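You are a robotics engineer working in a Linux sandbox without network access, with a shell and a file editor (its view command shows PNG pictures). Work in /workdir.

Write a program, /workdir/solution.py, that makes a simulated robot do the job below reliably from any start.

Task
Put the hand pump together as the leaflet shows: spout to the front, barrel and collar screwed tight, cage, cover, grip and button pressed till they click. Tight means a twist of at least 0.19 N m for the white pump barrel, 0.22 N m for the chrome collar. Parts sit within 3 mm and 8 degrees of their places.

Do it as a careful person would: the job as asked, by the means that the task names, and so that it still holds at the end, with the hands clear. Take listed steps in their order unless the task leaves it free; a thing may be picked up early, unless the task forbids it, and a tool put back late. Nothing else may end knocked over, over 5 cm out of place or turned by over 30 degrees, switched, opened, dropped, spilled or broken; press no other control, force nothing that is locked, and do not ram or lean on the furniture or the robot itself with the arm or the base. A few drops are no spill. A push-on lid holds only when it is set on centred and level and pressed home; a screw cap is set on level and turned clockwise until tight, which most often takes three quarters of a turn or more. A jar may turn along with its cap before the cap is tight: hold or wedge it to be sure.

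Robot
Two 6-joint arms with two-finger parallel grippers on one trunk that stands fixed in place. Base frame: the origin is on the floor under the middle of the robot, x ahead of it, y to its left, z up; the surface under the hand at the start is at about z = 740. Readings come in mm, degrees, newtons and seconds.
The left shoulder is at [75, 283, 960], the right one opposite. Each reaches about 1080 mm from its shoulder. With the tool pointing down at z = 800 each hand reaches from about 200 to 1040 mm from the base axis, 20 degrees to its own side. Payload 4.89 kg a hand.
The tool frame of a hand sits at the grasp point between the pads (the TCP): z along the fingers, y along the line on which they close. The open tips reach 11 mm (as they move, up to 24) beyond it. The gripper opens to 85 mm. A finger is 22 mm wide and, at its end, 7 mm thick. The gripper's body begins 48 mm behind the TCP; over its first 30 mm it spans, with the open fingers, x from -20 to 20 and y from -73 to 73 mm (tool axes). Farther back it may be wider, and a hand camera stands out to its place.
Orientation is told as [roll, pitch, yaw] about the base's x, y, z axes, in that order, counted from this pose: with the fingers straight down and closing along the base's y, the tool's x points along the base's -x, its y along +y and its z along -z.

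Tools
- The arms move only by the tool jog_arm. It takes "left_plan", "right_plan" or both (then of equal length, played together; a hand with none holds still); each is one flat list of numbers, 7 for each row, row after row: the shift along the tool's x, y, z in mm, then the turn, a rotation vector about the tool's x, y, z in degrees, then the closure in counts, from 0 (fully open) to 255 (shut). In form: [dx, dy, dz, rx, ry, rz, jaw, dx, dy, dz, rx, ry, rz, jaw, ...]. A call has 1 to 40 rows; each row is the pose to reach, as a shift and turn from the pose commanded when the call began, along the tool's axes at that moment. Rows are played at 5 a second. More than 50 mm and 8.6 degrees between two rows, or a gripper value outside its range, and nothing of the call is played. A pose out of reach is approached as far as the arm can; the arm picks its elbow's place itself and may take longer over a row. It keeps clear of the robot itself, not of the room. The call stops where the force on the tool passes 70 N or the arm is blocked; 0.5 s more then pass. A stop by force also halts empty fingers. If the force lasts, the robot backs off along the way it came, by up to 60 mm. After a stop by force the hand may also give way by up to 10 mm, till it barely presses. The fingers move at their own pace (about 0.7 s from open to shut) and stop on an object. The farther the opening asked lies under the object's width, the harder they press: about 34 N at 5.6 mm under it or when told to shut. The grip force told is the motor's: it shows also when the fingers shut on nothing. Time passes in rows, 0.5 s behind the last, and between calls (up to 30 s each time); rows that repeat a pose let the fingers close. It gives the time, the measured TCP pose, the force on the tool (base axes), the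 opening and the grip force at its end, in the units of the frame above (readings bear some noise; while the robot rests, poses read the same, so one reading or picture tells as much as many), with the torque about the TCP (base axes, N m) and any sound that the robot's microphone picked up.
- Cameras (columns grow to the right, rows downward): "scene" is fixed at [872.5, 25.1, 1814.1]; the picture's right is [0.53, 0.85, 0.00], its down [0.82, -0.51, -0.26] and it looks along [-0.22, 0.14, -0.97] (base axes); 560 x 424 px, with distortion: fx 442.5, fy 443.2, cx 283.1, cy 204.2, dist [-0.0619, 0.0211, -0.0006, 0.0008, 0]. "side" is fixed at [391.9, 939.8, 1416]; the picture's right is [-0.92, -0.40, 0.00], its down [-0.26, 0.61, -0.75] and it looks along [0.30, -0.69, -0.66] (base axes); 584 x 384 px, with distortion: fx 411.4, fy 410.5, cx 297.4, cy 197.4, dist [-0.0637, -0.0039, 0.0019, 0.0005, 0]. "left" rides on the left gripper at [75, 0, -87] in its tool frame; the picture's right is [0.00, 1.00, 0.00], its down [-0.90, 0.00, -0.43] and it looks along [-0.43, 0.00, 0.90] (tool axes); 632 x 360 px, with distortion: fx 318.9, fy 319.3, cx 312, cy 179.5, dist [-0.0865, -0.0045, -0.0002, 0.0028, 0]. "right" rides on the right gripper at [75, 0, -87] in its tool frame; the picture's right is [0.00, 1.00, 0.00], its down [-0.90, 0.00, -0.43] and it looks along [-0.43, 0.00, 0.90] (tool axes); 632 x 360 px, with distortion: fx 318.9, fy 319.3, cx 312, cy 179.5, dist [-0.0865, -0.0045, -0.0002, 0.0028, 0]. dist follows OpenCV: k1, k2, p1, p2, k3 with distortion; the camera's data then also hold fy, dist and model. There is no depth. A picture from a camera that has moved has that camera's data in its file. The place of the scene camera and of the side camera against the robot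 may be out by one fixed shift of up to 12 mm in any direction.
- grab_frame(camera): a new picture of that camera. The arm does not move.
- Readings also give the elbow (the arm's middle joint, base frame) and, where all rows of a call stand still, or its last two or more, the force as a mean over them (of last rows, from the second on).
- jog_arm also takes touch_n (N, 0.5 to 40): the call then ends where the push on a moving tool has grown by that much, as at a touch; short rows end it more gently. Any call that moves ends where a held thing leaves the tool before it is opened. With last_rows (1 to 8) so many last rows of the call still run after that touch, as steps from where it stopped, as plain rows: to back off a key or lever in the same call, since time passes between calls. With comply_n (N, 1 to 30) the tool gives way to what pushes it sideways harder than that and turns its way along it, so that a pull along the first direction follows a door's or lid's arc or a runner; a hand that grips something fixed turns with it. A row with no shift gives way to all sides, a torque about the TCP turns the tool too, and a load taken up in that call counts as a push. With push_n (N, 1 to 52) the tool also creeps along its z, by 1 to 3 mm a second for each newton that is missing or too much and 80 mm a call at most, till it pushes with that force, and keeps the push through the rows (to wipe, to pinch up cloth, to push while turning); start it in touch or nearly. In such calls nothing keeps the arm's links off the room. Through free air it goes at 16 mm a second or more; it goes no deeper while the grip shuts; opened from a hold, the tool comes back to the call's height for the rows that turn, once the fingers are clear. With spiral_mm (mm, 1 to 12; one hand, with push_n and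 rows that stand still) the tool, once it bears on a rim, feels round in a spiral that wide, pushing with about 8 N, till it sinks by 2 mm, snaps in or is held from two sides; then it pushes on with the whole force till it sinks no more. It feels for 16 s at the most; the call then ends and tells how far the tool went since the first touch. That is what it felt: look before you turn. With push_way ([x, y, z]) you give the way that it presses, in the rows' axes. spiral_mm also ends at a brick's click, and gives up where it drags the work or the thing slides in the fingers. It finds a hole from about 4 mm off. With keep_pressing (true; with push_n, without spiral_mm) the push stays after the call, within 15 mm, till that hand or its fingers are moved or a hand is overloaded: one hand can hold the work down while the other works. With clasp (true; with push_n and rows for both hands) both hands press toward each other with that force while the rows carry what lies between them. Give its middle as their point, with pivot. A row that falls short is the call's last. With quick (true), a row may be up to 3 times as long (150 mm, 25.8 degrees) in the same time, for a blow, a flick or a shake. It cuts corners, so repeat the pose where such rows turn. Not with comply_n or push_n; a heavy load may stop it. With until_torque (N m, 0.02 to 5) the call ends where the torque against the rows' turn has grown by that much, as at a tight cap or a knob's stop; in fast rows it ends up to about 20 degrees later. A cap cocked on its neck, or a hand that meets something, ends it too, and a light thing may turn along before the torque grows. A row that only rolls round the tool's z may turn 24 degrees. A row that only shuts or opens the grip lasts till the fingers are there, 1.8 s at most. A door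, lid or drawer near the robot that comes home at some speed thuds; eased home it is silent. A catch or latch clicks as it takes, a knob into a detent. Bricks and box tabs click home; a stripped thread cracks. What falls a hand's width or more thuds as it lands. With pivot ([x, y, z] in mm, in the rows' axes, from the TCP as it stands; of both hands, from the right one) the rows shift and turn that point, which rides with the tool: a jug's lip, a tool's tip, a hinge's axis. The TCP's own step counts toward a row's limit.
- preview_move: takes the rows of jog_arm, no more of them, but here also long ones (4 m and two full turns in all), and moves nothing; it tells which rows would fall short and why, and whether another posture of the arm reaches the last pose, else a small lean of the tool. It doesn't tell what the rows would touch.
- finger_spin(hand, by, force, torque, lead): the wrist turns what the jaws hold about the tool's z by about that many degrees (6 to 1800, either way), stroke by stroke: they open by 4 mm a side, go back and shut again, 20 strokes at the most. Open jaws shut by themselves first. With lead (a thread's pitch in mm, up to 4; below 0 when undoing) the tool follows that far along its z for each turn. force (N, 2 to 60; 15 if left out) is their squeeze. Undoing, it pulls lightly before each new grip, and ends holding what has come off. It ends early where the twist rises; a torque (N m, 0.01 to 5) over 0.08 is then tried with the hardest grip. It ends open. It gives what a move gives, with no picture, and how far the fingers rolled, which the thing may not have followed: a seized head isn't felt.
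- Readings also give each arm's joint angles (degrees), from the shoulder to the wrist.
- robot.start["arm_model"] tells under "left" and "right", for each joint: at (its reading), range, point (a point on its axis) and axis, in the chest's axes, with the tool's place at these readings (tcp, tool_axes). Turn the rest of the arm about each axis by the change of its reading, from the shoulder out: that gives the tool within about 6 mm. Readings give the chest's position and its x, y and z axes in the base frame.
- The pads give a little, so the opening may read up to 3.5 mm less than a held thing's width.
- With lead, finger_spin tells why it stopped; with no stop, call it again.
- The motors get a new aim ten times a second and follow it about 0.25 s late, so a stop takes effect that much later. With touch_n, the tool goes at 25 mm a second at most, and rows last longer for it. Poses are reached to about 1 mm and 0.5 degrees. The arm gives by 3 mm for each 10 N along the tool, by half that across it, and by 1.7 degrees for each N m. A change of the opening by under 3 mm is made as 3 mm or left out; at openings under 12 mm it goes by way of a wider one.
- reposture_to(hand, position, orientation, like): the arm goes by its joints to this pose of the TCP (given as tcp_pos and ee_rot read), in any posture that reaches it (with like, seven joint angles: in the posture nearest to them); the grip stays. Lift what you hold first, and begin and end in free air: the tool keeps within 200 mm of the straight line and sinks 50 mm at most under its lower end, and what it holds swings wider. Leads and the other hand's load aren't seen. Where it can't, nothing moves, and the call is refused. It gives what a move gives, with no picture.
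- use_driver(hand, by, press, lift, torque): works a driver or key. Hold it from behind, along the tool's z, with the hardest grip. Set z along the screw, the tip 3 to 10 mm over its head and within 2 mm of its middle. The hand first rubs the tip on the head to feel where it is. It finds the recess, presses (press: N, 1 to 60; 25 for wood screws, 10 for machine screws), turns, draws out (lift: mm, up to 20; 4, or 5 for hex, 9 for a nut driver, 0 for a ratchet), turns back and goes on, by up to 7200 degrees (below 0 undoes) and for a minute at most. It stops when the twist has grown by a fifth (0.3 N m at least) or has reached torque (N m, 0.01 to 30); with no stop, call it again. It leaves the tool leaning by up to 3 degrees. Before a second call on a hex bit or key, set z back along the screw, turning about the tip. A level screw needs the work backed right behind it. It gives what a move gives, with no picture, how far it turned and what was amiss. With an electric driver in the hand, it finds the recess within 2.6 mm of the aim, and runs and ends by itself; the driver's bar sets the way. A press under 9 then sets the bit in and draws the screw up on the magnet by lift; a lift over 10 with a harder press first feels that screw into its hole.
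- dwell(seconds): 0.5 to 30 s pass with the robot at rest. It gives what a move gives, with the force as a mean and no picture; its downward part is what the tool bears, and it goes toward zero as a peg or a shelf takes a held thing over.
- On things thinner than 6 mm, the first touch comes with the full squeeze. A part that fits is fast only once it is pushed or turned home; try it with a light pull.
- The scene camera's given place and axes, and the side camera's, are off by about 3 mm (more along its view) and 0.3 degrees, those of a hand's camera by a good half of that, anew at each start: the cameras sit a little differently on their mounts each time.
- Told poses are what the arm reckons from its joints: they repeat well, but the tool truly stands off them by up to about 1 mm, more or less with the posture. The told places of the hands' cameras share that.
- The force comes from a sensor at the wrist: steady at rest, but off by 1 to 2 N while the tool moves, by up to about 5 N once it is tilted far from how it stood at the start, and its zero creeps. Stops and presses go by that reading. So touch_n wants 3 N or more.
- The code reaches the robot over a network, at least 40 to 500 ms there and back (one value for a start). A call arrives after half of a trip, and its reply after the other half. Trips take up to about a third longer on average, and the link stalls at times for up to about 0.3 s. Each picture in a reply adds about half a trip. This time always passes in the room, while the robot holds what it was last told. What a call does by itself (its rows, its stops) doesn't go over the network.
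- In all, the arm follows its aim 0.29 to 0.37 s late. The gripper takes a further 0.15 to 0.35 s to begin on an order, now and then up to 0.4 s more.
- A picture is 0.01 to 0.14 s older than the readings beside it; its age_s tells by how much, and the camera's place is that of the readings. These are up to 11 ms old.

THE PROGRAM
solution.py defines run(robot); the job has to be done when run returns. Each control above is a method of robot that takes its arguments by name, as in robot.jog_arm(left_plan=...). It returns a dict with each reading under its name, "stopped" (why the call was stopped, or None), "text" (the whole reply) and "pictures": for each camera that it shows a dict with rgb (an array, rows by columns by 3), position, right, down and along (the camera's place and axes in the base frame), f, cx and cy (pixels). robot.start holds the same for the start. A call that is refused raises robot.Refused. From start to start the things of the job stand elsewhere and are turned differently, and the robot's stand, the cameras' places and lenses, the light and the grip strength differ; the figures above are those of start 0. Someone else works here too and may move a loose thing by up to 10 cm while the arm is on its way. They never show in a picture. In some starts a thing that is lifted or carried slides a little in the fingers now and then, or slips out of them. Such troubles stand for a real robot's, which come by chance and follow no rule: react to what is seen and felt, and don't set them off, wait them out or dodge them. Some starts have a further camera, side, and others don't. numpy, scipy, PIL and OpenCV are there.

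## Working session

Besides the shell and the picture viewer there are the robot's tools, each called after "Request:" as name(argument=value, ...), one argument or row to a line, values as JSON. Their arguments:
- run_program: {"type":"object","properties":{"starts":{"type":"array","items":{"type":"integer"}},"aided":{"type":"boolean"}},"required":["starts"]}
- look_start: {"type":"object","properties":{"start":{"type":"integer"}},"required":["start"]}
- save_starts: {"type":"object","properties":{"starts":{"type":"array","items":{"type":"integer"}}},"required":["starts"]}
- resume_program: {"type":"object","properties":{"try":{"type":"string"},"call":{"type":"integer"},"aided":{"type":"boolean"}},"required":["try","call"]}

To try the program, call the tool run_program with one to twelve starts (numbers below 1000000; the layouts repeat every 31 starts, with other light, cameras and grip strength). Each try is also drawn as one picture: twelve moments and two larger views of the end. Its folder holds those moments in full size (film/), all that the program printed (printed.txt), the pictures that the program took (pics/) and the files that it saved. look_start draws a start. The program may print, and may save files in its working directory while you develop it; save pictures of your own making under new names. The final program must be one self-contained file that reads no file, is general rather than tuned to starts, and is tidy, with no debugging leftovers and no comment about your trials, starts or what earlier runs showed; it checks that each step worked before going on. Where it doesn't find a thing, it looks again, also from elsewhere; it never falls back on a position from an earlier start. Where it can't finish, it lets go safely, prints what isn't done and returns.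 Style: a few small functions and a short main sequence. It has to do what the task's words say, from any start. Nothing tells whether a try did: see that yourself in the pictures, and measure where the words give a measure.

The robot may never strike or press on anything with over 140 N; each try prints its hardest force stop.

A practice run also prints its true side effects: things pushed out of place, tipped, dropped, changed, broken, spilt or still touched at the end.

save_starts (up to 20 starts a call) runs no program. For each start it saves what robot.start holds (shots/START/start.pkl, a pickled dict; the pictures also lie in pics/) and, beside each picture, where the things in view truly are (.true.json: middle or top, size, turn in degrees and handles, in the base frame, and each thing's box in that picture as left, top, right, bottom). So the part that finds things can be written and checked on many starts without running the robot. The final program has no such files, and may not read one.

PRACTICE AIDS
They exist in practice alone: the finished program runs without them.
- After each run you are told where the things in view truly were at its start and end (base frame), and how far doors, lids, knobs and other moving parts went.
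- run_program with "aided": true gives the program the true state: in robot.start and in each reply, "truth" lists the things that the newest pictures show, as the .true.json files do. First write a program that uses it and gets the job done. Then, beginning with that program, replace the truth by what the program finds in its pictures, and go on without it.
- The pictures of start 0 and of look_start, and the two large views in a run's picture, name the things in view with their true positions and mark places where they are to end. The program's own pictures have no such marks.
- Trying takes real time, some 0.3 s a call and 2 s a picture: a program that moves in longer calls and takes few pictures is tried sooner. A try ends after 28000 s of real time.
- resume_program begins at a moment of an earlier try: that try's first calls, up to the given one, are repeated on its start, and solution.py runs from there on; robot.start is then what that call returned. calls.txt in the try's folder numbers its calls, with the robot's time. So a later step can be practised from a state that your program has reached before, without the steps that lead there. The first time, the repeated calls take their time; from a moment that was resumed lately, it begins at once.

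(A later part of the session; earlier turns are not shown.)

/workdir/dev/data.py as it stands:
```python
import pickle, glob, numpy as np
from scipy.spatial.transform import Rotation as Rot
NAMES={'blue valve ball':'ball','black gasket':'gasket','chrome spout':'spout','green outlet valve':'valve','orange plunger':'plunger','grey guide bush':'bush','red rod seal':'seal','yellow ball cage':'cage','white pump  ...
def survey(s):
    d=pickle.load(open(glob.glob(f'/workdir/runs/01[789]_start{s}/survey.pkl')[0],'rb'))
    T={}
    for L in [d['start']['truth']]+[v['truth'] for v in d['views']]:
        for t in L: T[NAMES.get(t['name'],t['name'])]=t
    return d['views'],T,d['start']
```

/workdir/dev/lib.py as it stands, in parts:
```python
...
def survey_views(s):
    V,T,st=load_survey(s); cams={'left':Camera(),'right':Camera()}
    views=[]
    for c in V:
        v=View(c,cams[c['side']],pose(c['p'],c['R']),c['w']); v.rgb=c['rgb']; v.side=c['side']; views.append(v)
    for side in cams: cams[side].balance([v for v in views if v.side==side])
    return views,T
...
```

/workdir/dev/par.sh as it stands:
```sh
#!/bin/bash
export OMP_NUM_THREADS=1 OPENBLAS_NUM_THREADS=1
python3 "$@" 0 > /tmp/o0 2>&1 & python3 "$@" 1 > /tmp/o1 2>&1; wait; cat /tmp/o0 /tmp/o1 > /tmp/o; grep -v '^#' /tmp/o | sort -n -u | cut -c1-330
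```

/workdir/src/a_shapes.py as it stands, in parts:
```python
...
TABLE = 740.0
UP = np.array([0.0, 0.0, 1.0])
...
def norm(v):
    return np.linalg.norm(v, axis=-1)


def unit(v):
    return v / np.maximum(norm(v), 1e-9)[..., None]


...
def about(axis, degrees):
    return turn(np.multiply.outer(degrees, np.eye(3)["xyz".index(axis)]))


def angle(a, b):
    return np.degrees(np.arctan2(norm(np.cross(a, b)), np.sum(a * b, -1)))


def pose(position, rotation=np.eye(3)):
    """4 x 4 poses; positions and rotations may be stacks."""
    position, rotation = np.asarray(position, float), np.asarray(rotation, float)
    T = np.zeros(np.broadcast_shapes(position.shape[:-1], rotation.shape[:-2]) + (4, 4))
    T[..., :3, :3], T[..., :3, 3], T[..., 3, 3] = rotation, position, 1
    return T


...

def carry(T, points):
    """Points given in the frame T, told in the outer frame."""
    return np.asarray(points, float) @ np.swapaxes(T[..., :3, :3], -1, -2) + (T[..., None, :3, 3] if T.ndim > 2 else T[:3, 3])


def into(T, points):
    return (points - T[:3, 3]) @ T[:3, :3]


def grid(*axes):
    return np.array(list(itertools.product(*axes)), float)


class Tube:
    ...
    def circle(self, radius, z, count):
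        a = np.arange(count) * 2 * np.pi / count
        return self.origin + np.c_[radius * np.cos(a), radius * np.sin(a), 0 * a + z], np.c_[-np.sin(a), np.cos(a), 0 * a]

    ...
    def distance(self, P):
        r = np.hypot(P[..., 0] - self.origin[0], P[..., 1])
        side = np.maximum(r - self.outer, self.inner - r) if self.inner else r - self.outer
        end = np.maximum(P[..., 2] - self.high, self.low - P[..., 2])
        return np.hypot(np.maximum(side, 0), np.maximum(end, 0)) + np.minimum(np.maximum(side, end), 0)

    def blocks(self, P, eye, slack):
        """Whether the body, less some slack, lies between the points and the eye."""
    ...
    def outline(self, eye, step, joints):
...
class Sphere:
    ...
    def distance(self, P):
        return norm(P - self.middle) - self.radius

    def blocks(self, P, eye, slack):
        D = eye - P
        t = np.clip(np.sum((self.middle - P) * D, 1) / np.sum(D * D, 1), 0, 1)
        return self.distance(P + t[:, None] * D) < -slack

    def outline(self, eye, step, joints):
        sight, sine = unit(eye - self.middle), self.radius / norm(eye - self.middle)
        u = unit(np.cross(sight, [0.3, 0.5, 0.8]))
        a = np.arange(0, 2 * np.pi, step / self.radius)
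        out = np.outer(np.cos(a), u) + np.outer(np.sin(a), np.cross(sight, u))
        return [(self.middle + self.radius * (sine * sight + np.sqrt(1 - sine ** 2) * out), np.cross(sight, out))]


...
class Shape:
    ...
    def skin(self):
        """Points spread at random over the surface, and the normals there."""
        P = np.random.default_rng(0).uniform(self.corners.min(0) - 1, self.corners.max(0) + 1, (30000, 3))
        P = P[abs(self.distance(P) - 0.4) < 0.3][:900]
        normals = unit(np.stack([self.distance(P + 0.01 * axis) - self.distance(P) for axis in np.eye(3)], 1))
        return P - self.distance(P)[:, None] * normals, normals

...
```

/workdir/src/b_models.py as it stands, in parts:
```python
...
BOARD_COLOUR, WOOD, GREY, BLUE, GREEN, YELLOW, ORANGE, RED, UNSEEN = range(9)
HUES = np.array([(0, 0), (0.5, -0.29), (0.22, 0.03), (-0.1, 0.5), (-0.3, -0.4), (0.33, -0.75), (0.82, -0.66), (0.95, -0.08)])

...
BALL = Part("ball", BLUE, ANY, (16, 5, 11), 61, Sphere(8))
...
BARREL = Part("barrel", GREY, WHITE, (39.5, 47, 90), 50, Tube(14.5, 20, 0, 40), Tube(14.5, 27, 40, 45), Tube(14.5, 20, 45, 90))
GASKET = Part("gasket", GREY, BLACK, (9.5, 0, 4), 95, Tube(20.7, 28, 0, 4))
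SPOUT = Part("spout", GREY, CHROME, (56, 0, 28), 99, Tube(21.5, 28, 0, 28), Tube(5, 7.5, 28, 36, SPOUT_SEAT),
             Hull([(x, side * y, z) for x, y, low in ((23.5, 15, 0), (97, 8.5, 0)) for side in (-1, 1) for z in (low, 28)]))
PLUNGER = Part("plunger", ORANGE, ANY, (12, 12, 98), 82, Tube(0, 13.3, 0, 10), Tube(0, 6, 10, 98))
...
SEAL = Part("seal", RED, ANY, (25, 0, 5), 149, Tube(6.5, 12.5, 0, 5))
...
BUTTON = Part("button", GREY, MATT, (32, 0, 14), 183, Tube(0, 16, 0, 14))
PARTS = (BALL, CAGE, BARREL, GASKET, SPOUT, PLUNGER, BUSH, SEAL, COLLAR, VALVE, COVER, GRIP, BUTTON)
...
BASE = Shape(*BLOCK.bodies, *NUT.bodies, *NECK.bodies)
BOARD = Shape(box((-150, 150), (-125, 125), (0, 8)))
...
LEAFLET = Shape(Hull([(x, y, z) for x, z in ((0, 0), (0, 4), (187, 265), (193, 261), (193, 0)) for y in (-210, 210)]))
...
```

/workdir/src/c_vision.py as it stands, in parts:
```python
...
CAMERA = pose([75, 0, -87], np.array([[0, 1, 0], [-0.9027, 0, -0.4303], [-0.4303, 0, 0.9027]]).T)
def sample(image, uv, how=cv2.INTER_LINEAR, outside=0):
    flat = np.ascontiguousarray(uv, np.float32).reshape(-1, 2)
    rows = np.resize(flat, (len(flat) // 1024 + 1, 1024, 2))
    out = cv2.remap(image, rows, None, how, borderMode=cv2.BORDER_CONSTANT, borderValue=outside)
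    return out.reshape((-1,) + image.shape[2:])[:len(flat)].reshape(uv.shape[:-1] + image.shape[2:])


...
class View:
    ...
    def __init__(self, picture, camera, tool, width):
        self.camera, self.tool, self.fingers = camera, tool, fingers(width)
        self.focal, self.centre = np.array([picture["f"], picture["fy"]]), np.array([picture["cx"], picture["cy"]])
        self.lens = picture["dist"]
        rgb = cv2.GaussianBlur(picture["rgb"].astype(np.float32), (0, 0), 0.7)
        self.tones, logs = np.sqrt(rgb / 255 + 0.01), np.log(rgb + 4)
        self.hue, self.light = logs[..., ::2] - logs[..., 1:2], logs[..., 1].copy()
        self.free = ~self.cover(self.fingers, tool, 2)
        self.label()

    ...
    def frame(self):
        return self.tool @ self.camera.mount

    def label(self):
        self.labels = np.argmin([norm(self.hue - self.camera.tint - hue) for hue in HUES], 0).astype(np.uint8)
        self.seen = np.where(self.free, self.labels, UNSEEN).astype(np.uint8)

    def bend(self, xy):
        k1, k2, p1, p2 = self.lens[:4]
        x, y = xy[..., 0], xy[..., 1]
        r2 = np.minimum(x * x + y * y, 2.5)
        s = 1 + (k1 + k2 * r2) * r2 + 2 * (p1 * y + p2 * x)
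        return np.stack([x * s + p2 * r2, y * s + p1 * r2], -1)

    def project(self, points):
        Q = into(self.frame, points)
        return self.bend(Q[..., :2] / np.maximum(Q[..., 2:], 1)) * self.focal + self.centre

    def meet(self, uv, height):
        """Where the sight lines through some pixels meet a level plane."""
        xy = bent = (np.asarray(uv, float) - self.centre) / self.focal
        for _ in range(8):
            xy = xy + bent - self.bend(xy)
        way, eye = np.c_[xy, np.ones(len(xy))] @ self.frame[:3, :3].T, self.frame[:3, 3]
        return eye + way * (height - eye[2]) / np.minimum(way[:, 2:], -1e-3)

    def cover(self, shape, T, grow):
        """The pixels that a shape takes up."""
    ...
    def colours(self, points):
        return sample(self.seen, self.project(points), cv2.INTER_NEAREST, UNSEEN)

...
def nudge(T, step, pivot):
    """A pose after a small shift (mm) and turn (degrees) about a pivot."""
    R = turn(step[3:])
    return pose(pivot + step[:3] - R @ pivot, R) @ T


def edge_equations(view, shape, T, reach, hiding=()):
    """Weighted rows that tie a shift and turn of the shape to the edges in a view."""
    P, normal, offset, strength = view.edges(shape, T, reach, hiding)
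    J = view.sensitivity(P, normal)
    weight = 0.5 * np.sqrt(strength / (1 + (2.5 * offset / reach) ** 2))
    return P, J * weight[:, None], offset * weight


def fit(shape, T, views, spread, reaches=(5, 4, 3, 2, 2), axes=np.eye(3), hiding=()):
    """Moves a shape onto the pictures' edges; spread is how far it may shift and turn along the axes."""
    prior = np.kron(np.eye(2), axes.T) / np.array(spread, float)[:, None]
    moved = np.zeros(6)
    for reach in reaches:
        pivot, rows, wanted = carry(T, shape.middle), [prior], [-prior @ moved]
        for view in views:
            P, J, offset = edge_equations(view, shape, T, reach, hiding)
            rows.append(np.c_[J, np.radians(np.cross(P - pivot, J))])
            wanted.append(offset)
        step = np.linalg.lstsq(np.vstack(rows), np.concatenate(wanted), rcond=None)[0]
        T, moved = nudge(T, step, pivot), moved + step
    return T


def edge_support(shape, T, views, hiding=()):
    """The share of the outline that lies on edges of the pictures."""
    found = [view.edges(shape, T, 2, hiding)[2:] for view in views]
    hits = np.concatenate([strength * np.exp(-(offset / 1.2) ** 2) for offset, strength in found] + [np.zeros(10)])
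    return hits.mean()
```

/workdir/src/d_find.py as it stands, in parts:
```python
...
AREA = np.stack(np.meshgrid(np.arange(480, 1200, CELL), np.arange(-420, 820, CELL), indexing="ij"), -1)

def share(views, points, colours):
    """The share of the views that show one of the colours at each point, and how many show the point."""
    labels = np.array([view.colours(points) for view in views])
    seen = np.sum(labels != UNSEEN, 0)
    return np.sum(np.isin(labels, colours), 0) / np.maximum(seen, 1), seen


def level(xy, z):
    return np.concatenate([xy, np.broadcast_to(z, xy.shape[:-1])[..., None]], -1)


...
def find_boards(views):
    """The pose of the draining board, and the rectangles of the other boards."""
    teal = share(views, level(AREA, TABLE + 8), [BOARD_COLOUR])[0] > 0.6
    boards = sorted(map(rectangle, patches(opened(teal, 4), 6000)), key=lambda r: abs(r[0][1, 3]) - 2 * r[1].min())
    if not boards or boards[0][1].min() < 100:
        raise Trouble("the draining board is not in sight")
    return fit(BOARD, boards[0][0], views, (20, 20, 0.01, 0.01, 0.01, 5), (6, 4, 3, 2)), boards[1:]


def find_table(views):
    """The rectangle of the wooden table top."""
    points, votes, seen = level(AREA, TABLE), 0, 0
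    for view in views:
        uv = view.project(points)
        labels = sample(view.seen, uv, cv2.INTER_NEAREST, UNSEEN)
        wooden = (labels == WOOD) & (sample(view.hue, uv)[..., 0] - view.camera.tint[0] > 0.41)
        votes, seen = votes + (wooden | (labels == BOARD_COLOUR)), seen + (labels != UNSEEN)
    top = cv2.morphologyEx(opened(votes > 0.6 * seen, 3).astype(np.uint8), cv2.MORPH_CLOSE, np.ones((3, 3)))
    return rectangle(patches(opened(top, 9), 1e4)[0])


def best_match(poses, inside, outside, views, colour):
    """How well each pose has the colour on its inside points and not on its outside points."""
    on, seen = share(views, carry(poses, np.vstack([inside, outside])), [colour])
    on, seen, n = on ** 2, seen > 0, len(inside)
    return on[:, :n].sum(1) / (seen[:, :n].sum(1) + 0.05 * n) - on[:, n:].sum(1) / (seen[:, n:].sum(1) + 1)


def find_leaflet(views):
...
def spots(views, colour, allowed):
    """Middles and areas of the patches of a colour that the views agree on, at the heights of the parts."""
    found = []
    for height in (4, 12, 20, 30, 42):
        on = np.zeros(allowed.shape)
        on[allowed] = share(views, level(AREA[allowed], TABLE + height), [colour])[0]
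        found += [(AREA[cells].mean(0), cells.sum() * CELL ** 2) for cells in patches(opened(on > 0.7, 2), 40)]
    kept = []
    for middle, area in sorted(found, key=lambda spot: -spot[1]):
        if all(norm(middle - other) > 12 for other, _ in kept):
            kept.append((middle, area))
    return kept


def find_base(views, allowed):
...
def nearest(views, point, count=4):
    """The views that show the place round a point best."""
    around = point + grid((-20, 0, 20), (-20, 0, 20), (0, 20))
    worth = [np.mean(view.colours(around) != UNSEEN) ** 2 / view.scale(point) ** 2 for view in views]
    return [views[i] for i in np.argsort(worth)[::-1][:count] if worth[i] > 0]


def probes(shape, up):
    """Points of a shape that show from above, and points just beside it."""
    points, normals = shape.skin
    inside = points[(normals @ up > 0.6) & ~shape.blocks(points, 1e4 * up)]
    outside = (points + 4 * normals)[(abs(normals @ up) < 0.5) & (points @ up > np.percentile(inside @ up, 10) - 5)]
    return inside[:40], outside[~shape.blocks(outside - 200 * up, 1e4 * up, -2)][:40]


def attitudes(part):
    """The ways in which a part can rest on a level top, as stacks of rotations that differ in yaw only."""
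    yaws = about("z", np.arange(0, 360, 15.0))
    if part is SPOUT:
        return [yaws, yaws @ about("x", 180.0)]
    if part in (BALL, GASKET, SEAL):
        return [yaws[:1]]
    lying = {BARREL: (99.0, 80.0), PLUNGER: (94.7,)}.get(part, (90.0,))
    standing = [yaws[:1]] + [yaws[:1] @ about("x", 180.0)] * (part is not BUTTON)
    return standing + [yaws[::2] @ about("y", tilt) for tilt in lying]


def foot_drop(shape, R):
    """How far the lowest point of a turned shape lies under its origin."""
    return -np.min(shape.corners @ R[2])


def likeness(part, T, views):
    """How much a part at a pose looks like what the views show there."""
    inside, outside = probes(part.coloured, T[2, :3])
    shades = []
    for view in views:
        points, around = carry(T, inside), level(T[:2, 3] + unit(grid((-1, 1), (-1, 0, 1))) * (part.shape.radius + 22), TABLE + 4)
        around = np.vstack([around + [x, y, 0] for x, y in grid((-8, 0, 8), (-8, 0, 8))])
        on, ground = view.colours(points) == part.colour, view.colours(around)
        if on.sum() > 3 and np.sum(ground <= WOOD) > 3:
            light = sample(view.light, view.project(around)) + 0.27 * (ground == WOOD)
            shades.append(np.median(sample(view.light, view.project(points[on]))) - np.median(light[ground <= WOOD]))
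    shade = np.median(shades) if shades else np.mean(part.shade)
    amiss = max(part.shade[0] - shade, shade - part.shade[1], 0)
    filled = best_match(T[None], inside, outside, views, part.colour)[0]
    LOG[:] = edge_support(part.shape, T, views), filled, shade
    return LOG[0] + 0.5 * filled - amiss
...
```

View /tmp/a.png

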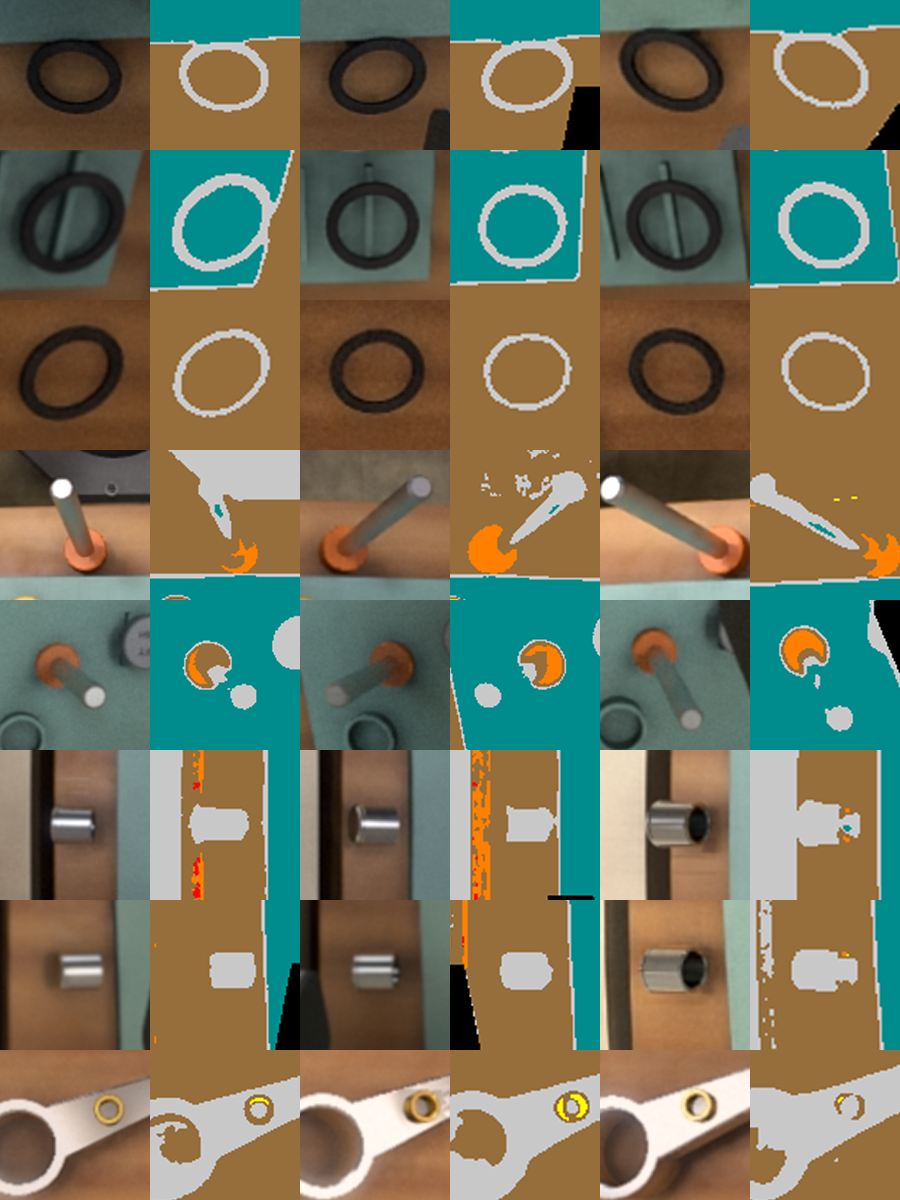

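```bash
cd /workdir/src; python3 - <<'E'
s=open('c_vision.py').read()
s=s.replace('''        rgb = cv2.GaussianBlur(picture["rgb"].astype(np.float32), (0, 0), 0.7)
        self.tones, logs = np.sqrt(rgb / 255 + 0.01), np.log(rgb + 4)
''','''        rgb = picture["rgb"].astype(np.float32)
        self.tones = np.sqrt(cv2.GaussianBlur(rgb, (0, 0), 0.7) / 255 + 0.01)
        logs = cv2.GaussianBlur(np.log(rgb + 2), (0, 0), 0.7)
''')
s=s.replace('''def edge_support(''','''def calibrate(shapes, poses, views, reaches):
    """Fits the cameras' mounts together with the poses of things that stand on the table."""
    cameras = list(dict.fromkeys(view.camera for view in views))
    prior = np.diag(1 / np.array([2, 2, 2, 0.2, 0.2, 0.2] * len(cameras) + [20, 20, 0.1, 0.02, 0.02, 10] * len(shapes)))
    for reach in reaches:
        moved = [departure(camera.mount, CAMERA) for camera in cameras] + [np.eye(6)[2] * (T[2, 3] - TABLE) for T in poses]
        rows, wanted = [prior], [-prior @ np.concatenate(moved)]
        for view, (k, shape) in itertools.product(views, enumerate(shapes)):
            P, J, offset = edge_equations(view, shape, poses[k], reach)
            row, on_tool = np.zeros((len(P), len(moved), 6)), J @ view.tool[:3, :3]
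            row[:, len(cameras) + k] = levers(P - poses[k][:3, 3], J)
            row[:, cameras.index(view.camera)] = -levers(into(view.tool, P) - view.camera.mount[:3, 3], on_tool)
            rows.append(row.reshape(-1, len(prior)))
            wanted.append(offset)
        steps = np.linalg.lstsq(np.vstack(rows), np.concatenate(wanted), rcond=None)[0].reshape(-1, 6)
        for camera, step in zip(cameras, steps):
            camera.mount = nudge(camera.mount, step, camera.mount[:3, 3])
        poses = [nudge(T, step, T[:3, 3]) for T, step in zip(poses, steps[len(cameras):])]
    return poses


def edge_support(''')
s=s.replace('''def edge_equations(''','''def levers(arms, J):
    return np.c_[J, np.radians(np.cross(arms, J))]


def edge_equations(''')
s=s.replace("rows.append(np.c_[J, np.radians(np.cross(P - pivot, J))])","rows.append(levers(P - pivot, J))")
open('c_vision.py','w').write(s)
s=open('a_shapes.py').read()
s=s.replace('''def carry(''','''def departure(T, origin):
    """The shift and turn that lead from the origin to a pose, along the outer axes."""
    return np.r_[T[:3, 3] - origin[:3, 3], Rotation.from_matrix(T[:3, :3] @ origin[:3, :3].T).as_rotvec(degrees=True)]


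def carry(''')
open('a_shapes.py','w').write(s)
E
cat > /tmp/t.py <<'E'
import sys; sys.path[:0]=['/workdir/dev']
from lib import *
import os
for s in range(int(sys.argv[1]),31,2):
    t0=time.time(); views,T=survey_views(s)
    board,others=find_boards(views); table,half=find_table(views); leaf=find_leaflet(views)
    for v in views: v.seen[v.cover(LEAFLET,leaf,4)]=UNSEEN
    allowed=np.all(abs(into(table,level(AREA,TABLE))[...,:2])<half+2,-1)
    for o,h in others: allowed&=AREA[...,1]<o[1,3]-h[1]-3
    base=find_base(views,allowed); t1=time.time()
    b0=board.copy()
    base,board=calibrate([BASE,BOARD],[base,board],views,(4,3,2,2))
    pickle.dump(dict(base=base,board=board,others=others,table=table,half=half,leaf=leaf,mounts={v.side:v.camera.mount for v in views}),open(f'/tmp/room{s}.pkl','wb'))
    c=np.array(T['plunger']['centre']); hs=[];ws=[]
    for v in nearest(views,c):
        P=c+[0,0,-39]+10*np.c_[np.cos(np.arange(12)*.52),np.sin(np.arange(12)*.52),np.zeros(12)]
        uv=v.project(P); hs.append(sample(v.hue,uv)-v.camera.tint); ws.append(sample(v.hue,v.project(carry(table,grid(np.linspace(-200,200,20),np.linspace(-200,200,20),[0]))))-v.camera.tint)
    hs=np.vstack(hs); ws=np.vstack(ws); ws=ws[ws[:,0]>.35]
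    print(s,(b0[:2,3]-T['board']['centre'][:2]).round(1),(board[:2,3]-T['board']['centre'][:2]).round(1),departure(views[0].camera.mount,CAMERA).round(1),departure(views[-1].camera.mount,CAMERA).round(1),'or',np.percentile(hs[:,0]-hs[:,1],[30,60]),np.median(hs,0),'w',np.percentile(ws[:,0]-ws[:,1],[50,98]),round(t1-t0),round(time.time()-t1))
E
../dev/par.sh /tmp/t.py
```

```text
0 [ 0. -0.] [ 0.7 -1.6] [-0.6 -0.5 -1.9  0.   0.1  0.1] [-1.   0.5 -1.4  0.2  0.1  0.1] or [0.99 1.37] [ 0.78 -0.43] w [0.87 1.03] 5 0
1 [-1.   0.9] [2.  1.2] [ 0.  -1.4 -3.1 -0.2 -0.2 -0.1] [-2.8  1.2  1.4  0.1 -0.2  0.1] or [1.53 1.69] [ 0.83 -0.79] w [0.93 1.08] 5 0
2 [ 0.3 -1.5] [ 0.1 -2.2] [ 0.5 -0.3 -0.2  0.2  0.   0.1] [-3.1  0.1  1.7  0.   0.   0.1] or [1.51 1.62] [ 0.86 -0.74] w [0.81 1.16] 4 0
3 [-1.1 -1.3] [ 2.8 -1.2] [-3.3  0.5 -0.2  0.1 -0.2 -0.1] [-2.4 -0.4 -1.  -0.1 -0.3  0.1] or [1.25 1.59] [ 0.82 -0.69] w [0.87 1.07] 4 0
4 [ 0.3 -0.3] [ 2.5 -0.7] [-0.6 -1.1 -2.6 -0.  -0.2  0.1] [-0.7  0.9 -2.5 -0.   0.   0. ] or [1.58 1.65] [ 0.87 -0.76] w [0.88 1.09] 6 0
5 [-2.  -1.4] [-1.8 -0.3] [ 0.3 -2.5 -3.1 -0.1 -0.   0.1] [-0.2  2.6 -0.1 -0.1 -0.   0.2] or [1.18 1.38] [ 0.76 -0.55] w [0.82 0.97] 5 0
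6 [0.7 0.9] [ 2.8 -0.6] [-2.8 -1.2  2.2  0.  -0.1 -0. ] [-1.7  1.1 -1.8  0.1 -0.1  0.2] or [0.78 1.8 ] [ 0.85 -0.82] w [0.94 1.11] 5 0
7 [-1.9 -0.4] [-1.7 -1.8] [ 0.7 -0.7 -4.   0.3  0.2  0.2] [ 1.1  0.5 -3.  -0.  -0.2 -0.2] or [1.61 1.76] [ 0.87 -0.87] w [0.84 1.16] 6 0
8 [-1.5  0.1] [-0.7 -0.8] [ 0.7 -1.1 -3.   0.1 -0.  -0.2] [-0.5  1.1 -4.2  0.1  0.1 -0.1] or [1.04 1.33] [ 0.73 -0.46] w [0.85 0.99] 4 0
9 [-1.6 -0.8] [ 2.  -1.4] [-1.4  0.1 -2.5 -0.  -0.2  0.1] [-0.9 -0.1 -2.7  0.  -0.  -0.2] or [0.36 0.59] [ 0.39 -0.11] w [0.82 1.03] 4 0
10 [ 0.2 -1.6] [ 0.5 -2.3] [-0.4  1.7 -0.7  0.4  0.  -0.1] [ 0.2 -1.4 -1.6 -0.1 -0.1  0.1] or [0.99 1.29] [ 0.75 -0.42] w [0.85 1.06] 5 0
11 [-2.3 -1.1] [ 1.2 -1.3] [-2.9 -0.  -0.8 -0.1 -0.1  0.2] [-3.2  0.   1.   0.1 -0.   0.2] or [1.44 1.62] [ 0.83 -0.72] w [0.86 1.09] 4 0
12 [-1.5  0.8] [ 1.  -0.2] [-1.5  0.2 -1.4  0.2 -0.1  0.1] [-0.3 -0.1 -1.7  0.  -0.  -0. ] or [0.82 1.67] [ 0.84 -0.75] w [0.86 1.13] 5 0
13 [-3.1  0.4] [-1.7 -0.2] [-0.8 -1.6 -0.6 -0.1 -0.   0.1] [-0.7  1.6 -0.3  0.1 -0.2  0.1] or [1.61 1.71] [ 0.86 -0.8 ] w [0.89 1.09] 4 0
14 [-0.5  0.4] [ 1.7 -0.9] [-0.9 -1.7 -0.6  0.  -0.   0.1] [-1.4  1.7 -1.9  0.3 -0.1  0.1] or [1.72 1.87] [ 0.88 -0.93] w [0.91 1.12] 5 0
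15 [-0.1 -1. ] [ 0.3 -2.9] [-0.5 -1.8 -2.5  0.2 -0.   0.2] [ 0.4  1.6 -1.  -0.   0.   0.1] or [1.5  1.71] [ 0.85 -0.75] w [0.89 1.14] 4 0
16 [-0.9 -1.4] [ 2.  -3.2] [-1.5 -1.1 -4.4  0.  -0.1  0.1] [-2.2  0.9 -2.2  0.1 -0.1  0.4] or [0.74 1.08] [ 0.66 -0.32] w [0.85 1.03] 5 0
17 [-0.5 -2.1] [ 0.5 -2.8] [ 0.6 -0.8 -3.5  0.1 -0.2  0. ] [ 0.4  0.8  0.4  0.1 -0.3  0.2] or [1.13 1.32] [ 0.77 -0.51] w [0.86 1.02] 5 0
18 [-0.7  0.5] [-1.3 -0.5] [ 1.3  0.1 -2.6  0.2  0.2  0.3] [-1.8 -0.3  2.3 -0.1  0.   0.1] or [1.2  1.52] [ 0.84 -0.61] w [0.85 1.03] 4 0
19 [ 1.1 -2.4] [ 0.4 -1.6] [ 1.2  0.4  1.2  0.1 -0.2 -0.2] [-1.2 -0.1  2.7 -0.   0.1 -0.1] or [1.14 1.41] [ 0.79 -0.54] w [0.9  1.06] 4 0
20 [-1.3  1.3] [ 0.2 -0.4] [-1.7 -1.7  0.3  0.1 -0.  -0. ] [ 0.   1.6 -1.6  0.2 -0.1 -0.1] or [1.   1.15] [ 0.72 -0.37] w [0.85 1.01] 5 0
21 [-2.8 -1.6] [-2.  -1.7] [ 0.5 -1.4 -1.8  0.1  0.2  0.1] [-2.3  1.3  1.1  0.1  0.   0.1] or [1.4  1.62] [ 0.85 -0.73] w [0.92 1.06] 4 0
22 [-2.1 -2.4] [ 0.9 -2.4] [-0.4  0.5 -2.9  0.2 -0.1  0. ] [-3.2 -0.8  2.5  0.1 -0.2 -0.1] or [1.61 1.78] [ 0.86 -0.84] w [0.87 1.46] 4 0
23 [ 1.4 -0.6] [-0.2 -0.7] [ 1.3 -0.8 -3.7 -0.1  0.  -0. ] [ 2.7  0.6 -3.3 -0.1 -0.1  0. ] or [1.5  1.75] [ 0.86 -0.82] w [0.84 1.1 ] 4 0
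24 [-1.5  0.4] [-0.4 -0.3] [-0.2  0.4 -1.5  0.   0.   0.2] [-1.1 -0.1 -2.5 -0.  -0.1  0.3] or [1.54 1.79] [ 0.84 -0.91] w [0.87 1.06] 5 0
25 [-1.6 -0.7] [-1.2 -2.1] [-0.   0.4 -1.6  0.2 -0.   0.1] [-0.2 -0.4 -1.5  0.3  0.1  0.1] or [1.52 1.72] [ 0.85 -0.81] w [0.8  1.13] 4 0
26 [-2.2 -1.2] [-1.3 -2.3] [-0.7 -1.1 -0.4  0.1 -0.1  0. ] [-2.4  1.   1.6  0.1  0.   0.3] or [1.21 1.47] [ 0.81 -0.53] w [0.87 1.06] 4 0
27 [-0.1  0.2] [ 1.4 -0.9] [ 0.  -0.4 -4.   0.  -0.1  0. ] [ 0.2  0.4 -2.   0.1 -0.1  0.2] or [1.   1.16] [ 0.73 -0.38] w [0.8  0.99] 5 0
28 [-0.1  1.8] [ 1.6 -0.1] [-1.2 -1.4 -0.5  0.1  0.   0.2] [-1.4  1.3 -1.5  0.1 -0.   0.1] or [0.48 1.7 ] [ 0.83 -0.67] w [0.91 1.12] 4 0
29 [0.5 0.2] [ 1.4 -1. ] [-1.7 -0.7  1.2 -0.  -0.   0.1] [ 1.2  0.9 -3.2 -0.1 -0.   0. ] or [1.56 1.73] [ 0.88 -0.83] w [0.88 1.16] 4 0
30 [-1.2  0.1] [ 2.1 -1.2] [-1.5 -0.3 -2.2  0.1 -0.2  0.1] [-0.9  0.4 -2.9  0.  -0.1  0.2] or [0.51 1.77] [ 0.84 -0.75] w [0.88 1.08] 5 0
```

```bash
cd /workdir/src; python3 - <<'E'
s=open('c_vision.py').read()
s=s.replace("np.argmin([norm(self.hue - self.camera.tint - hue) for hue in HUES], 0)","np.argmin([norm((self.hue - self.camera.tint - hue) * [1, 0.6]) for hue in HUES], 0)")
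open('c_vision.py','w').write(s)
s=open('b_models.py').read()
s=s.replace("(0.82, -0.66), (0.95, -0.08)","(0.8, -0.55), (1.0, -0.05)").replace("(0.5, -0.29)","(0.5, -0.33)")
open('b_models.py','w').write(s)
s=open('d_find.py').read()
i=s.index('def probes(')
s=s[:i]+'''def probes(shape, up):
    """Points of a shape that show from above, and points just beside it."""
    points, normals = shape.skin
    inside = points[(normals @ up > 0.6) & ~shape.blocks(points, 1e4 * up)]
    outside = (points + 4 * normals)[(abs(normals @ up) < 0.5) & (points @ up > np.percentile(inside @ up, 10) - 5)]
    return inside[:40], outside[~shape.blocks(outside - 200 * up, 1e4 * up, -2)][:40]


def attitudes(part):
    """The ways in which a part can rest on a level top, as stacks of rotations that differ in yaw only."""
    yaws = about("z", np.arange(0, 360, 15.0))
    if part is SPOUT:
        return [yaws, yaws @ about("x", 180.0)]
    if part in (BALL, GASKET, SEAL):
        return [yaws[:1]]
    lying = yaws @ about("y", {BARREL: 99.0, PLUNGER: 94.7}.get(part, 90.0))
    return [yaws[:1], lying] + [yaws[:1] @ about("x", 180.0)] * (part not in (BUTTON, PLUNGER))


def foot_drop(shape, R):
    """How far the lowest point of a turned shape lies under its origin."""
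    return -np.min(shape.corners @ R[2])


def shade(part, T, views):
    """How much lighter than the board the part's colour shows at a pose."""
    inside, shades = carry(T, probes(part.coloured, T[2, :3])[0]), []
    around = unit(grid((-1, 1), (-1, 0, 1)))[:, None] * (part.shape.radius + 22) + grid((-8, 0, 8), (-8, 0, 8))
    around = level(T[:2, 3] + around.reshape(-1, 2), TABLE + 4)
    for view in views:
        on, ground = view.colours(inside) == part.colour, view.colours(around)
        if on.sum() > 3 and np.sum(ground <= WOOD) > 3:
            light = sample(view.light, view.project(around)) + 0.27 * (ground == WOOD)
            shades.append(np.median(sample(view.light, view.project(inside[on]))) - np.median(light[ground <= WOOD]))
    return np.median(shades) if shades else np.mean(part.shade)


def likeness(part, T, views):
    """How much a part at a pose looks like what the views show there: above 0 if it does."""
    filled = best_match(T[None], *probes(part.coloured, T[2, :3]), views, part.colour)[0]
    light = shade(part, T, views)
    LOG[:] = edge_support(part.shape, T, views), filled, light
    return LOG[0] + 0.5 * filled - max(part.shade[0] - light, light - part.shade[1], 0) - 0.7


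LOG = [0, 0, 0]


def guesses(part, middle, views, ground):
    """Rough poses of a part that fit the patch of its colour round a point."""
    shape = part.coloured
    offsets = grid(*[np.linspace(-1, 1, 7) * (0.35 * shape.radius + 2)] * 2)
    for rotations in attitudes(part):
        places = np.vstack([level(middle + offsets, ground(middle) + lift + foot_drop(part.shape, rotations[0])) for lift in (0, 6)])
        poses = pose(places - (rotations @ shape.middle * [1, 1, 0])[:, None], rotations[:, None])
        scores = best_match(poses.reshape(-1, 4, 4), *probes(shape, rotations[0, 2]), views, part.colour).reshape(len(rotations), -1)
        best = scores.max(1).argmax()
        for k in {best, (best + len(rotations) // 2) % len(rotations)}:
            if scores[k].max() > max(0.3, scores.max() - 0.2):
                yield poses[k, scores[k].argmax()]


def candidates(parts, views, allowed, ground):
    """Poses of the parts wherever the views show a patch of their colour, with the weight of the evidence."""
    found = []
    for colour in {part.colour for part in parts}:
        for middle, area in spots(views, colour, allowed):
            near = nearest(views, level(middle, TABLE + 10))
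            for part in [part for part in parts if part.colour == colour and area > 0.4 * part.coloured.radius ** 2]:
                for T in guesses(part, middle, near, ground):
                    T = fit(part.shape, T, near, (4, 4, 3, 8, 8, 10), (5, 3, 2, 2))
                    length = len(part.shape.outline(into(T, near[0].frame[:3, 3]), 1.0)[0])
                    like = likeness(part, T, near)
                    found.append((like * np.sqrt(length), part, T, [like] + LOG))
    return sorted(found, key=lambda candidate: -candidate[0])


def overlap(part, T, other, U):
    return other.shape.distance(into(U, carry(T, part.shape.skin[0]))).min() < -1


def assign(found):
    """Gives each part its best pose that no better candidate has taken."""
    chosen = {}
    for score, part, T, log in found:
        if score > 0 and part not in chosen and not any(overlap(part, T, other, U[0]) for other, U in chosen.items()):
            chosen[part] = T, score, log
    return chosen
'''
s=s.replace("for height in (4, 12, 20, 30, 42):","for height in (4, 10, 16, 24, 32, 44):")
open('d_find.py','w').write(s)
E
cat > ../dev/ev_survey.py <<'E'
import sys; sys.path[:0]=['/workdir/dev']
from lib import *
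for s in (range(int(sys.argv[1]),31,2) if len(sys.argv)==2 else map(int,sys.argv[2:])):
    t0=time.time(); views,T=survey_views(s); r=pickle.load(open(f'/tmp/room{s}.pkl','rb')); globals().update(r)
    for v in views: v.camera.mount=mounts[v.side]; v.seen[v.cover(LEAFLET,leaf,4)]=UNSEEN; v.seen[v.cover(BASE,base,2)]=UNSEEN
    allowed=np.all(abs(into(table,level(AREA,TABLE))[...,:2])<half+2,-1)
    for o,h in others: allowed&=AREA[...,1]<o[1,3]-h[1]-3
    ground=lambda xy: TABLE+8*(BOARD.distance(into(board,level(xy,TABLE+4)))<0)
    F=candidates(PARTS,views,allowed,ground); C=assign(F); out=[]
    for p in PARTS:
        t=T[p.name]
        if p not in C: out.append(f'{p.name} MISSING {[np.round(f[3],2) for f in F if f[1] is p and norm(carry(f[2],p.shape.middle)-t["centre"])<15][:1]}'); continue
        U,sc,log=C[p]; e=carry(U,p.shape.middle)-t['centre']; tilt=angle(U[:3,2],UP)
        rival=max([f[0] for f in F if f[1] is p and norm(carry(f[2],p.shape.middle)-t['centre'])>25]+[f[0] for f in F if f[1] is not p and overlap(p,U,f[1],f[2])]+[0])
        print('#',s,p.name,*np.round([*e,tilt-t['tilt'],sc,*log,rival],2))
        if norm(e)>6 or (abs(tilt-t['tilt'])>30 and p is not BALL) or rival>sc*.75: out.append(f"{p.name} e{norm(e):.0f} t{tilt:.0f}/{t['tilt']} {sc:.1f}/{rival:.1f}")
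    print(s,round(time.time()-t0),'s',*out,sep='; ',flush=True)
E
OMP_NUM_THREADS=1 python3 -m cProfile -s tottime ../dev/ev_survey.py 0 2 | head -42 | cut -c1-200
```

```text
# 2 ball 0.64 -1.69 -0.22 0.0 2.64 0.37 0.68 0.78 -0.65 0.0
# 2 cage 0.38 -1.01 1.86 1.68 6.64 0.51 0.75 0.92 0.17 0.0
# 2 plunger 0.61 -1.86 0.45 0.32 4.16 0.21 0.64 0.55 -0.41 0.0
# 2 bush 1.49 -1.24 -0.44 1.17 5.87 0.37 0.63 0.89 -0.08 2.67
# 2 seal 0.55 -1.65 0.87 4.74 5.31 0.38 0.7 0.74 -0.88 0.0
# 2 collar 0.61 -1.05 1.01 1.45 6.7 0.36 0.6 0.91 0.18 1.18
# 2 valve -0.76 -1.52 2.03 6.19 3.11 0.33 0.66 0.74 -0.12 0.0
# 2 cover 0.88 -1.42 0.84 2.92 2.28 0.18 0.46 0.84 0.07 0.96
# 2 grip 0.8 -0.86 2.23 1.0 8.09 0.39 0.65 0.89 -0.85 0.0
# 2 button 0.59 -1.06 -0.81 2.61 2.84 0.21 0.45 0.91 -0.11 2.67
2; 23; s; barrel MISSING []; gasket MISSING []; spout MISSING []; button e1 t3/0 2.8/2.7
         7141043 function calls (7125933 primitive calls) in 23.520 seconds

   Ordered by: internal time

   ncalls  tottime  percall  cumtime  percall filename:lineno(function)
    36609    3.915    0.000    7.848    0.000 <string>:327(project)
    36609    1.930    0.000    2.396    0.000 <string>:320(bend)
   169700    1.920    0.000    1.920    0.000 {method 'reduce' of 'numpy.ufunc' objects}
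    46828    1.510    0.000    1.510    0.000 <string>:65(into)
    84252    1.312    0.000    1.847    0.000 _index_tricks_impl.py:344(__getitem__)
    15719    1.121    0.000    2.585    0.000 <string>:94(blocks)
      738    0.836    0.001    0.879    0.001 _arraysetops_impl.py:908(_in1d)
     5500    0.808    0.000    7.713    0.001 <string>:357(edges)
    13379    0.693    0.000    0.693    0.000 {remap}
       20    0.640    0.032    1.610    0.080 <string>:316(label)
    28314    0.583    0.000    1.878    0.000 <string>:81(circle)
    11731    0.522    0.000    3.058    0.000 <string>:103(outline)
    16136    0.520    0.000    0.563    0.000 <string>:60(carry)
    70799    0.448    0.000    1.750    0.000 _linalg.py:2623(norm)
    41024    0.397    0.000    0.434    0.000 shape_base.py:380(stack)
    16775    0.268    0.000    0.268    0.000 {method 'sort' of 'numpy.ndarray' objects}
    13379    0.239    0.000    0.334    0.000 fromnumeric.py:1533(resize)
     5471    0.193    0.000    0.193    0.000 <string>:88(distance)
   520470    0.179    0.000    0.179    0.000 {built-in method numpy.array}
   904841    0.160    0.000    0.160    0.000 {built-in method builtins.isinstance}
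     1128    0.140    0.000    0.181    0.000 _linalg.py:2442(lstsq)
     5782    0.134    0.000    5.269    0.001 <string>:196(outline)
     4400    0.122    0.000    1.039    0.000 <string>:383(sensitivity)
       20    0.122    0.006    0.122    0.006 {method 'argmin' of 'numpy.ndarray' objects}
   675817    0.120    0.000    0.120    0.000 {method 'append' of 'list' objects}
    13451    0.110    0.000    0.110    0.000 {built-in method numpy.ascontiguousarray}
```

```bash
cd /workdir/src; python3 - <<'E'
s=open('d_find.py').read()
i=s.index('def shade(');j=s.index('def guesses(')
s=s[:i]+'''def silhouette(shape, T, view):
    """Pixels on a shape, just beside it and farther round it."""
    eye = into(T, view.frame[:3, 3])
    span = np.linspace(-1, 1, 45) * (1.2 * shape.radius + 14)
    across = np.stack(np.meshgrid(span, span), -1).reshape(-1, 2) @ view.frame[:3, :2].T @ T[:3, :3]
    P = shape.middle + (unit(shape.middle - eye) * shape.radius + across)
    on, rim, near = (shape.blocks(P, eye, slack) for slack in (0.5, -1.5, -5))
    uv = view.project(carry(T, P))
    return uv[on], uv[near & ~rim], uv[~near]


def likeness(part, T, views):
    """How much a part at a pose looks like what the views show there: above 0 if it does."""
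    on, beside, shades = [], [], []
    for view in views:
        zones = silhouette(part.coloured, T, view)
        labels = [sample(view.seen, uv, cv2.INTER_NEAREST, UNSEEN) for uv in zones]
        for tally, found in zip((on, beside), labels):
            tally.append(found[found != UNSEEN] == part.colour)
        own, ground = labels[0] == part.colour, labels[2] <= WOOD
        if own.sum() > 3 and ground.sum() > 3:
            around = sample(view.light, zones[2][ground]) + 0.27 * (labels[2][ground] == WOOD)
            shades.append(np.median(sample(view.light, zones[0][own])) - np.median(around))
    on, beside = (np.concatenate(tally + [np.zeros(5)]).mean() for tally in (on, beside))
    shade = np.median(shades) if shades else np.mean(part.shade)
    LOG[:] = edge_support(part.shape, T, views), on, beside, shade
    return LOG[0] + on - beside - max(part.shade[0] - shade, shade - part.shade[1], 0) - 0.8


LOG = [0, 0, 0, 0]


'''+s[j:]
s=s.replace(" and area > 0.4 * part.coloured.radius ** 2","")
s=s.replace('''def share(views, points, colours):
    """The share of the views that show one of the colours at each point, and how many show the point."""''','''def share(views, points, colour):
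    """The share of the views that show a colour at each point, and how many show the point."""''').replace("np.isin(labels, colours)","labels == colour").replace("[colour])","colour)").replace("[BOARD_COLOUR])","BOARD_COLOUR)")
open('d_find.py','w').write(s)
s=open('c_vision.py').read()
i=s.index('    def bend(');j=s.index('    def meet(')
s=s[:i]+'''    def bend(self, x, y):
        k1, k2, p1, p2 = map(float, self.lens[:4])
        r2 = np.minimum(x * x + y * y, 2.5)
        s = 1 + (k1 + k2 * r2) * r2 + 2 * p1 * y + 2 * p2 * x
        return np.stack([x * s + p2 * r2, y * s + p1 * r2], -1)

    def project(self, points):
        frame = self.frame
        x, y, z = frame[:3, :3].T @ np.reshape(points, (-1, 3)).T - (frame[:3, 3] @ frame[:3, :3])[:, None]
        z = np.maximum(z, 1)
        return (self.bend(x / z, y / z) * self.focal + self.centre).reshape(np.shape(points)[:-1] + (2,))

'''+s[j:]
s=s.replace("xy = xy + bent - self.bend(xy)","xy = xy + bent - self.bend(*xy.T)")
open('c_vision.py','w').write(s)
s=open('a_shapes.py').read()
s=s.replace('''        return self.origin + np.c_[radius * np.cos(a), radius * np.sin(a), 0 * a + z], np.c_[-np.sin(a), np.cos(a), 0 * a]''','''        out = np.array([np.cos(a), np.sin(a), 0 * a]).T
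        return self.origin + z * UP + radius * out, out[:, [1, 0, 2]] * [-1, 1, 1]''')
open('a_shapes.py','w').write(s)
E
time ../dev/par.sh ../dev/ev_survey.py
```

```text
0; 29; s; barrel e8 t97/99 3.2/0.0; cover e3 t7/89 2.6/3.8
1; 33; s; barrel MISSING [array([-0.06,  0.23,  0.68,  0.17,  0.1 ])]; gasket MISSING []; spout e3 t0/0 8.6/6.9; cover e4 t6/0 5.3/5.0
2; 34; s; barrel e473 t97/0 3.8/3.8; gasket MISSING []; cover e2 t3/0 3.3/4.8; button e1 t3/0 6.9/7.0
3; 32; s; barrel MISSING []; button e4 t2/0 7.2/5.9
4; 36; s; valve e2 t175/0 6.4/0.0; cover e3 t3/0 4.7/4.7; button e2 t17/25 8.8/8.2
5; 31; s; gasket MISSING []; cover e2 t8/0 1.8/4.2
6; 18; s; barrel MISSING [array([-0.13,  0.18,  0.8 ,  0.31,  0.31])]; plunger e8 t4/0 2.3/1.1; cover e4 t4/0 5.4/5.2
7; 25; s; gasket MISSING []
8; 39; s; cover e2 t2/0 4.1/5.2; button e1 t2/0 7.9/7.4
9; 27; s; gasket MISSING []; valve e3 t173/0 7.7/0.0; cover e2 t88/89 5.0/4.9
10; 29; s; gasket MISSING []; spout e6 t179/0 1.3/2.2; cover e3 t2/0 5.7/4.5
11; 32; s; gasket MISSING []; spout e260 t178/0 3.4/3.8; valve e3 t176/0 8.2/0.0; cover e2 t3/0 6.4/5.1
12; 37; s; plunger e52 t93/0 3.1/3.1; valve e2 t176/0 7.9/0.0; cover e3 t3/0 5.8/4.8; button e2 t5/0 8.4/9.0
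13; 34; s; gasket MISSING []; spout e6 t178/0 4.6/0.2; plunger e5 t2/0 3.2/3.1; cover e2 t173/89 4.5/6.9; button e2 t2/0 7.1/6.1
14; 31; s; cover e6 t6/21 5.6/5.3
15; 40; s; cage e2 t178/0 9.5/0.0; barrel e8 t99/99 3.3/0.3; cover e3 t7/0 5.4/5.5
16; 33; s; barrel MISSING [array([-0.05,  0.22,  0.8 ,  0.27,  0.33])]; gasket MISSING []; valve e6 t5/0 7.6/0.0; cover e3 t1/0 4.4/4.3; button e4 t5/0 7.2/9.0
17; 41; s; barrel e12 t102/99 0.8/0.0; cover e4 t3/0 5.4/5.9
18; 32; s; barrel MISSING []; valve e7 t177/0 6.7/0.0; button e1 t4/0 7.2/7.2
19; 32; s; barrel MISSING []; cover e1 t3/0 4.4/5.0
20; 27; s; gasket MISSING []; spout e4 t175/0 2.2/4.8; bush e224 t87/27 6.1/6.1; cover e223 t11/90 3.1/5.3
21; 27; s; gasket MISSING []; spout MISSING [array([-0.03,  0.33,  0.51,  0.08,  0.14])]; plunger e8 t0/0 1.7/0.0; cover e2 t7/0 5.0/5.1
22; 34; s; barrel e459 t98/0 0.8/0.8; valve e3 t174/0 7.3/0.0; cover e1 t4/0 4.1/4.8
23; 37; s; barrel MISSING [array([-0.23,  0.19,  0.71,  0.24, -0.08])]; gasket MISSING []; collar e1 t2/0 10.2/8.0; valve e2 t175/0 8.6/0.0; cover e1 t4/0 3.2/4.3; button e6 t1/28 6.0/8.2
24; 38; s; gasket MISSING []; button e6 t5/26 6.7/6.2
25; 31; s; valve e3 t177/0 8.2/0.0; cover e2 t9/0 3.8/5.4; button e2 t1/0 7.3/7.0
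26; 35; s; barrel e11 t100/99 3.3/0.0; gasket MISSING []; spout e3 t1/0 4.2/3.4; valve e4 t177/0 8.9/0.0; cover e4 t11/0 5.0/4.9
27; 40; s; barrel e8 t99/99 4.3/0.3; bush e7 t4/22 5.4/3.9; cover e4 t9/0 6.5/5.0; button e3 t5/0 6.4/5.0
28; 42; s; barrel MISSING [array([-0.26,  0.19,  0.66,  0.25, -0.05])]; valve e3 t175/0 8.3/0.0; cover e4 t9/0 5.4/5.1
29; 37; s; barrel e11 t101/99 0.3/0.9; gasket MISSING []; cover e2 t2/0 5.0/5.0; button e2 t8/28 5.1/7.4
30; 40; s; gasket MISSING []; spout e2 t1/0 3.6/3.3; plunger e4 t3/0 6.0/4.6; valve e4 t172/0 8.1/0.0; cover e3 t5/0 4.6/4.9
real	8m52.108s
user	17m0.321s
sys	0m2.821s
```

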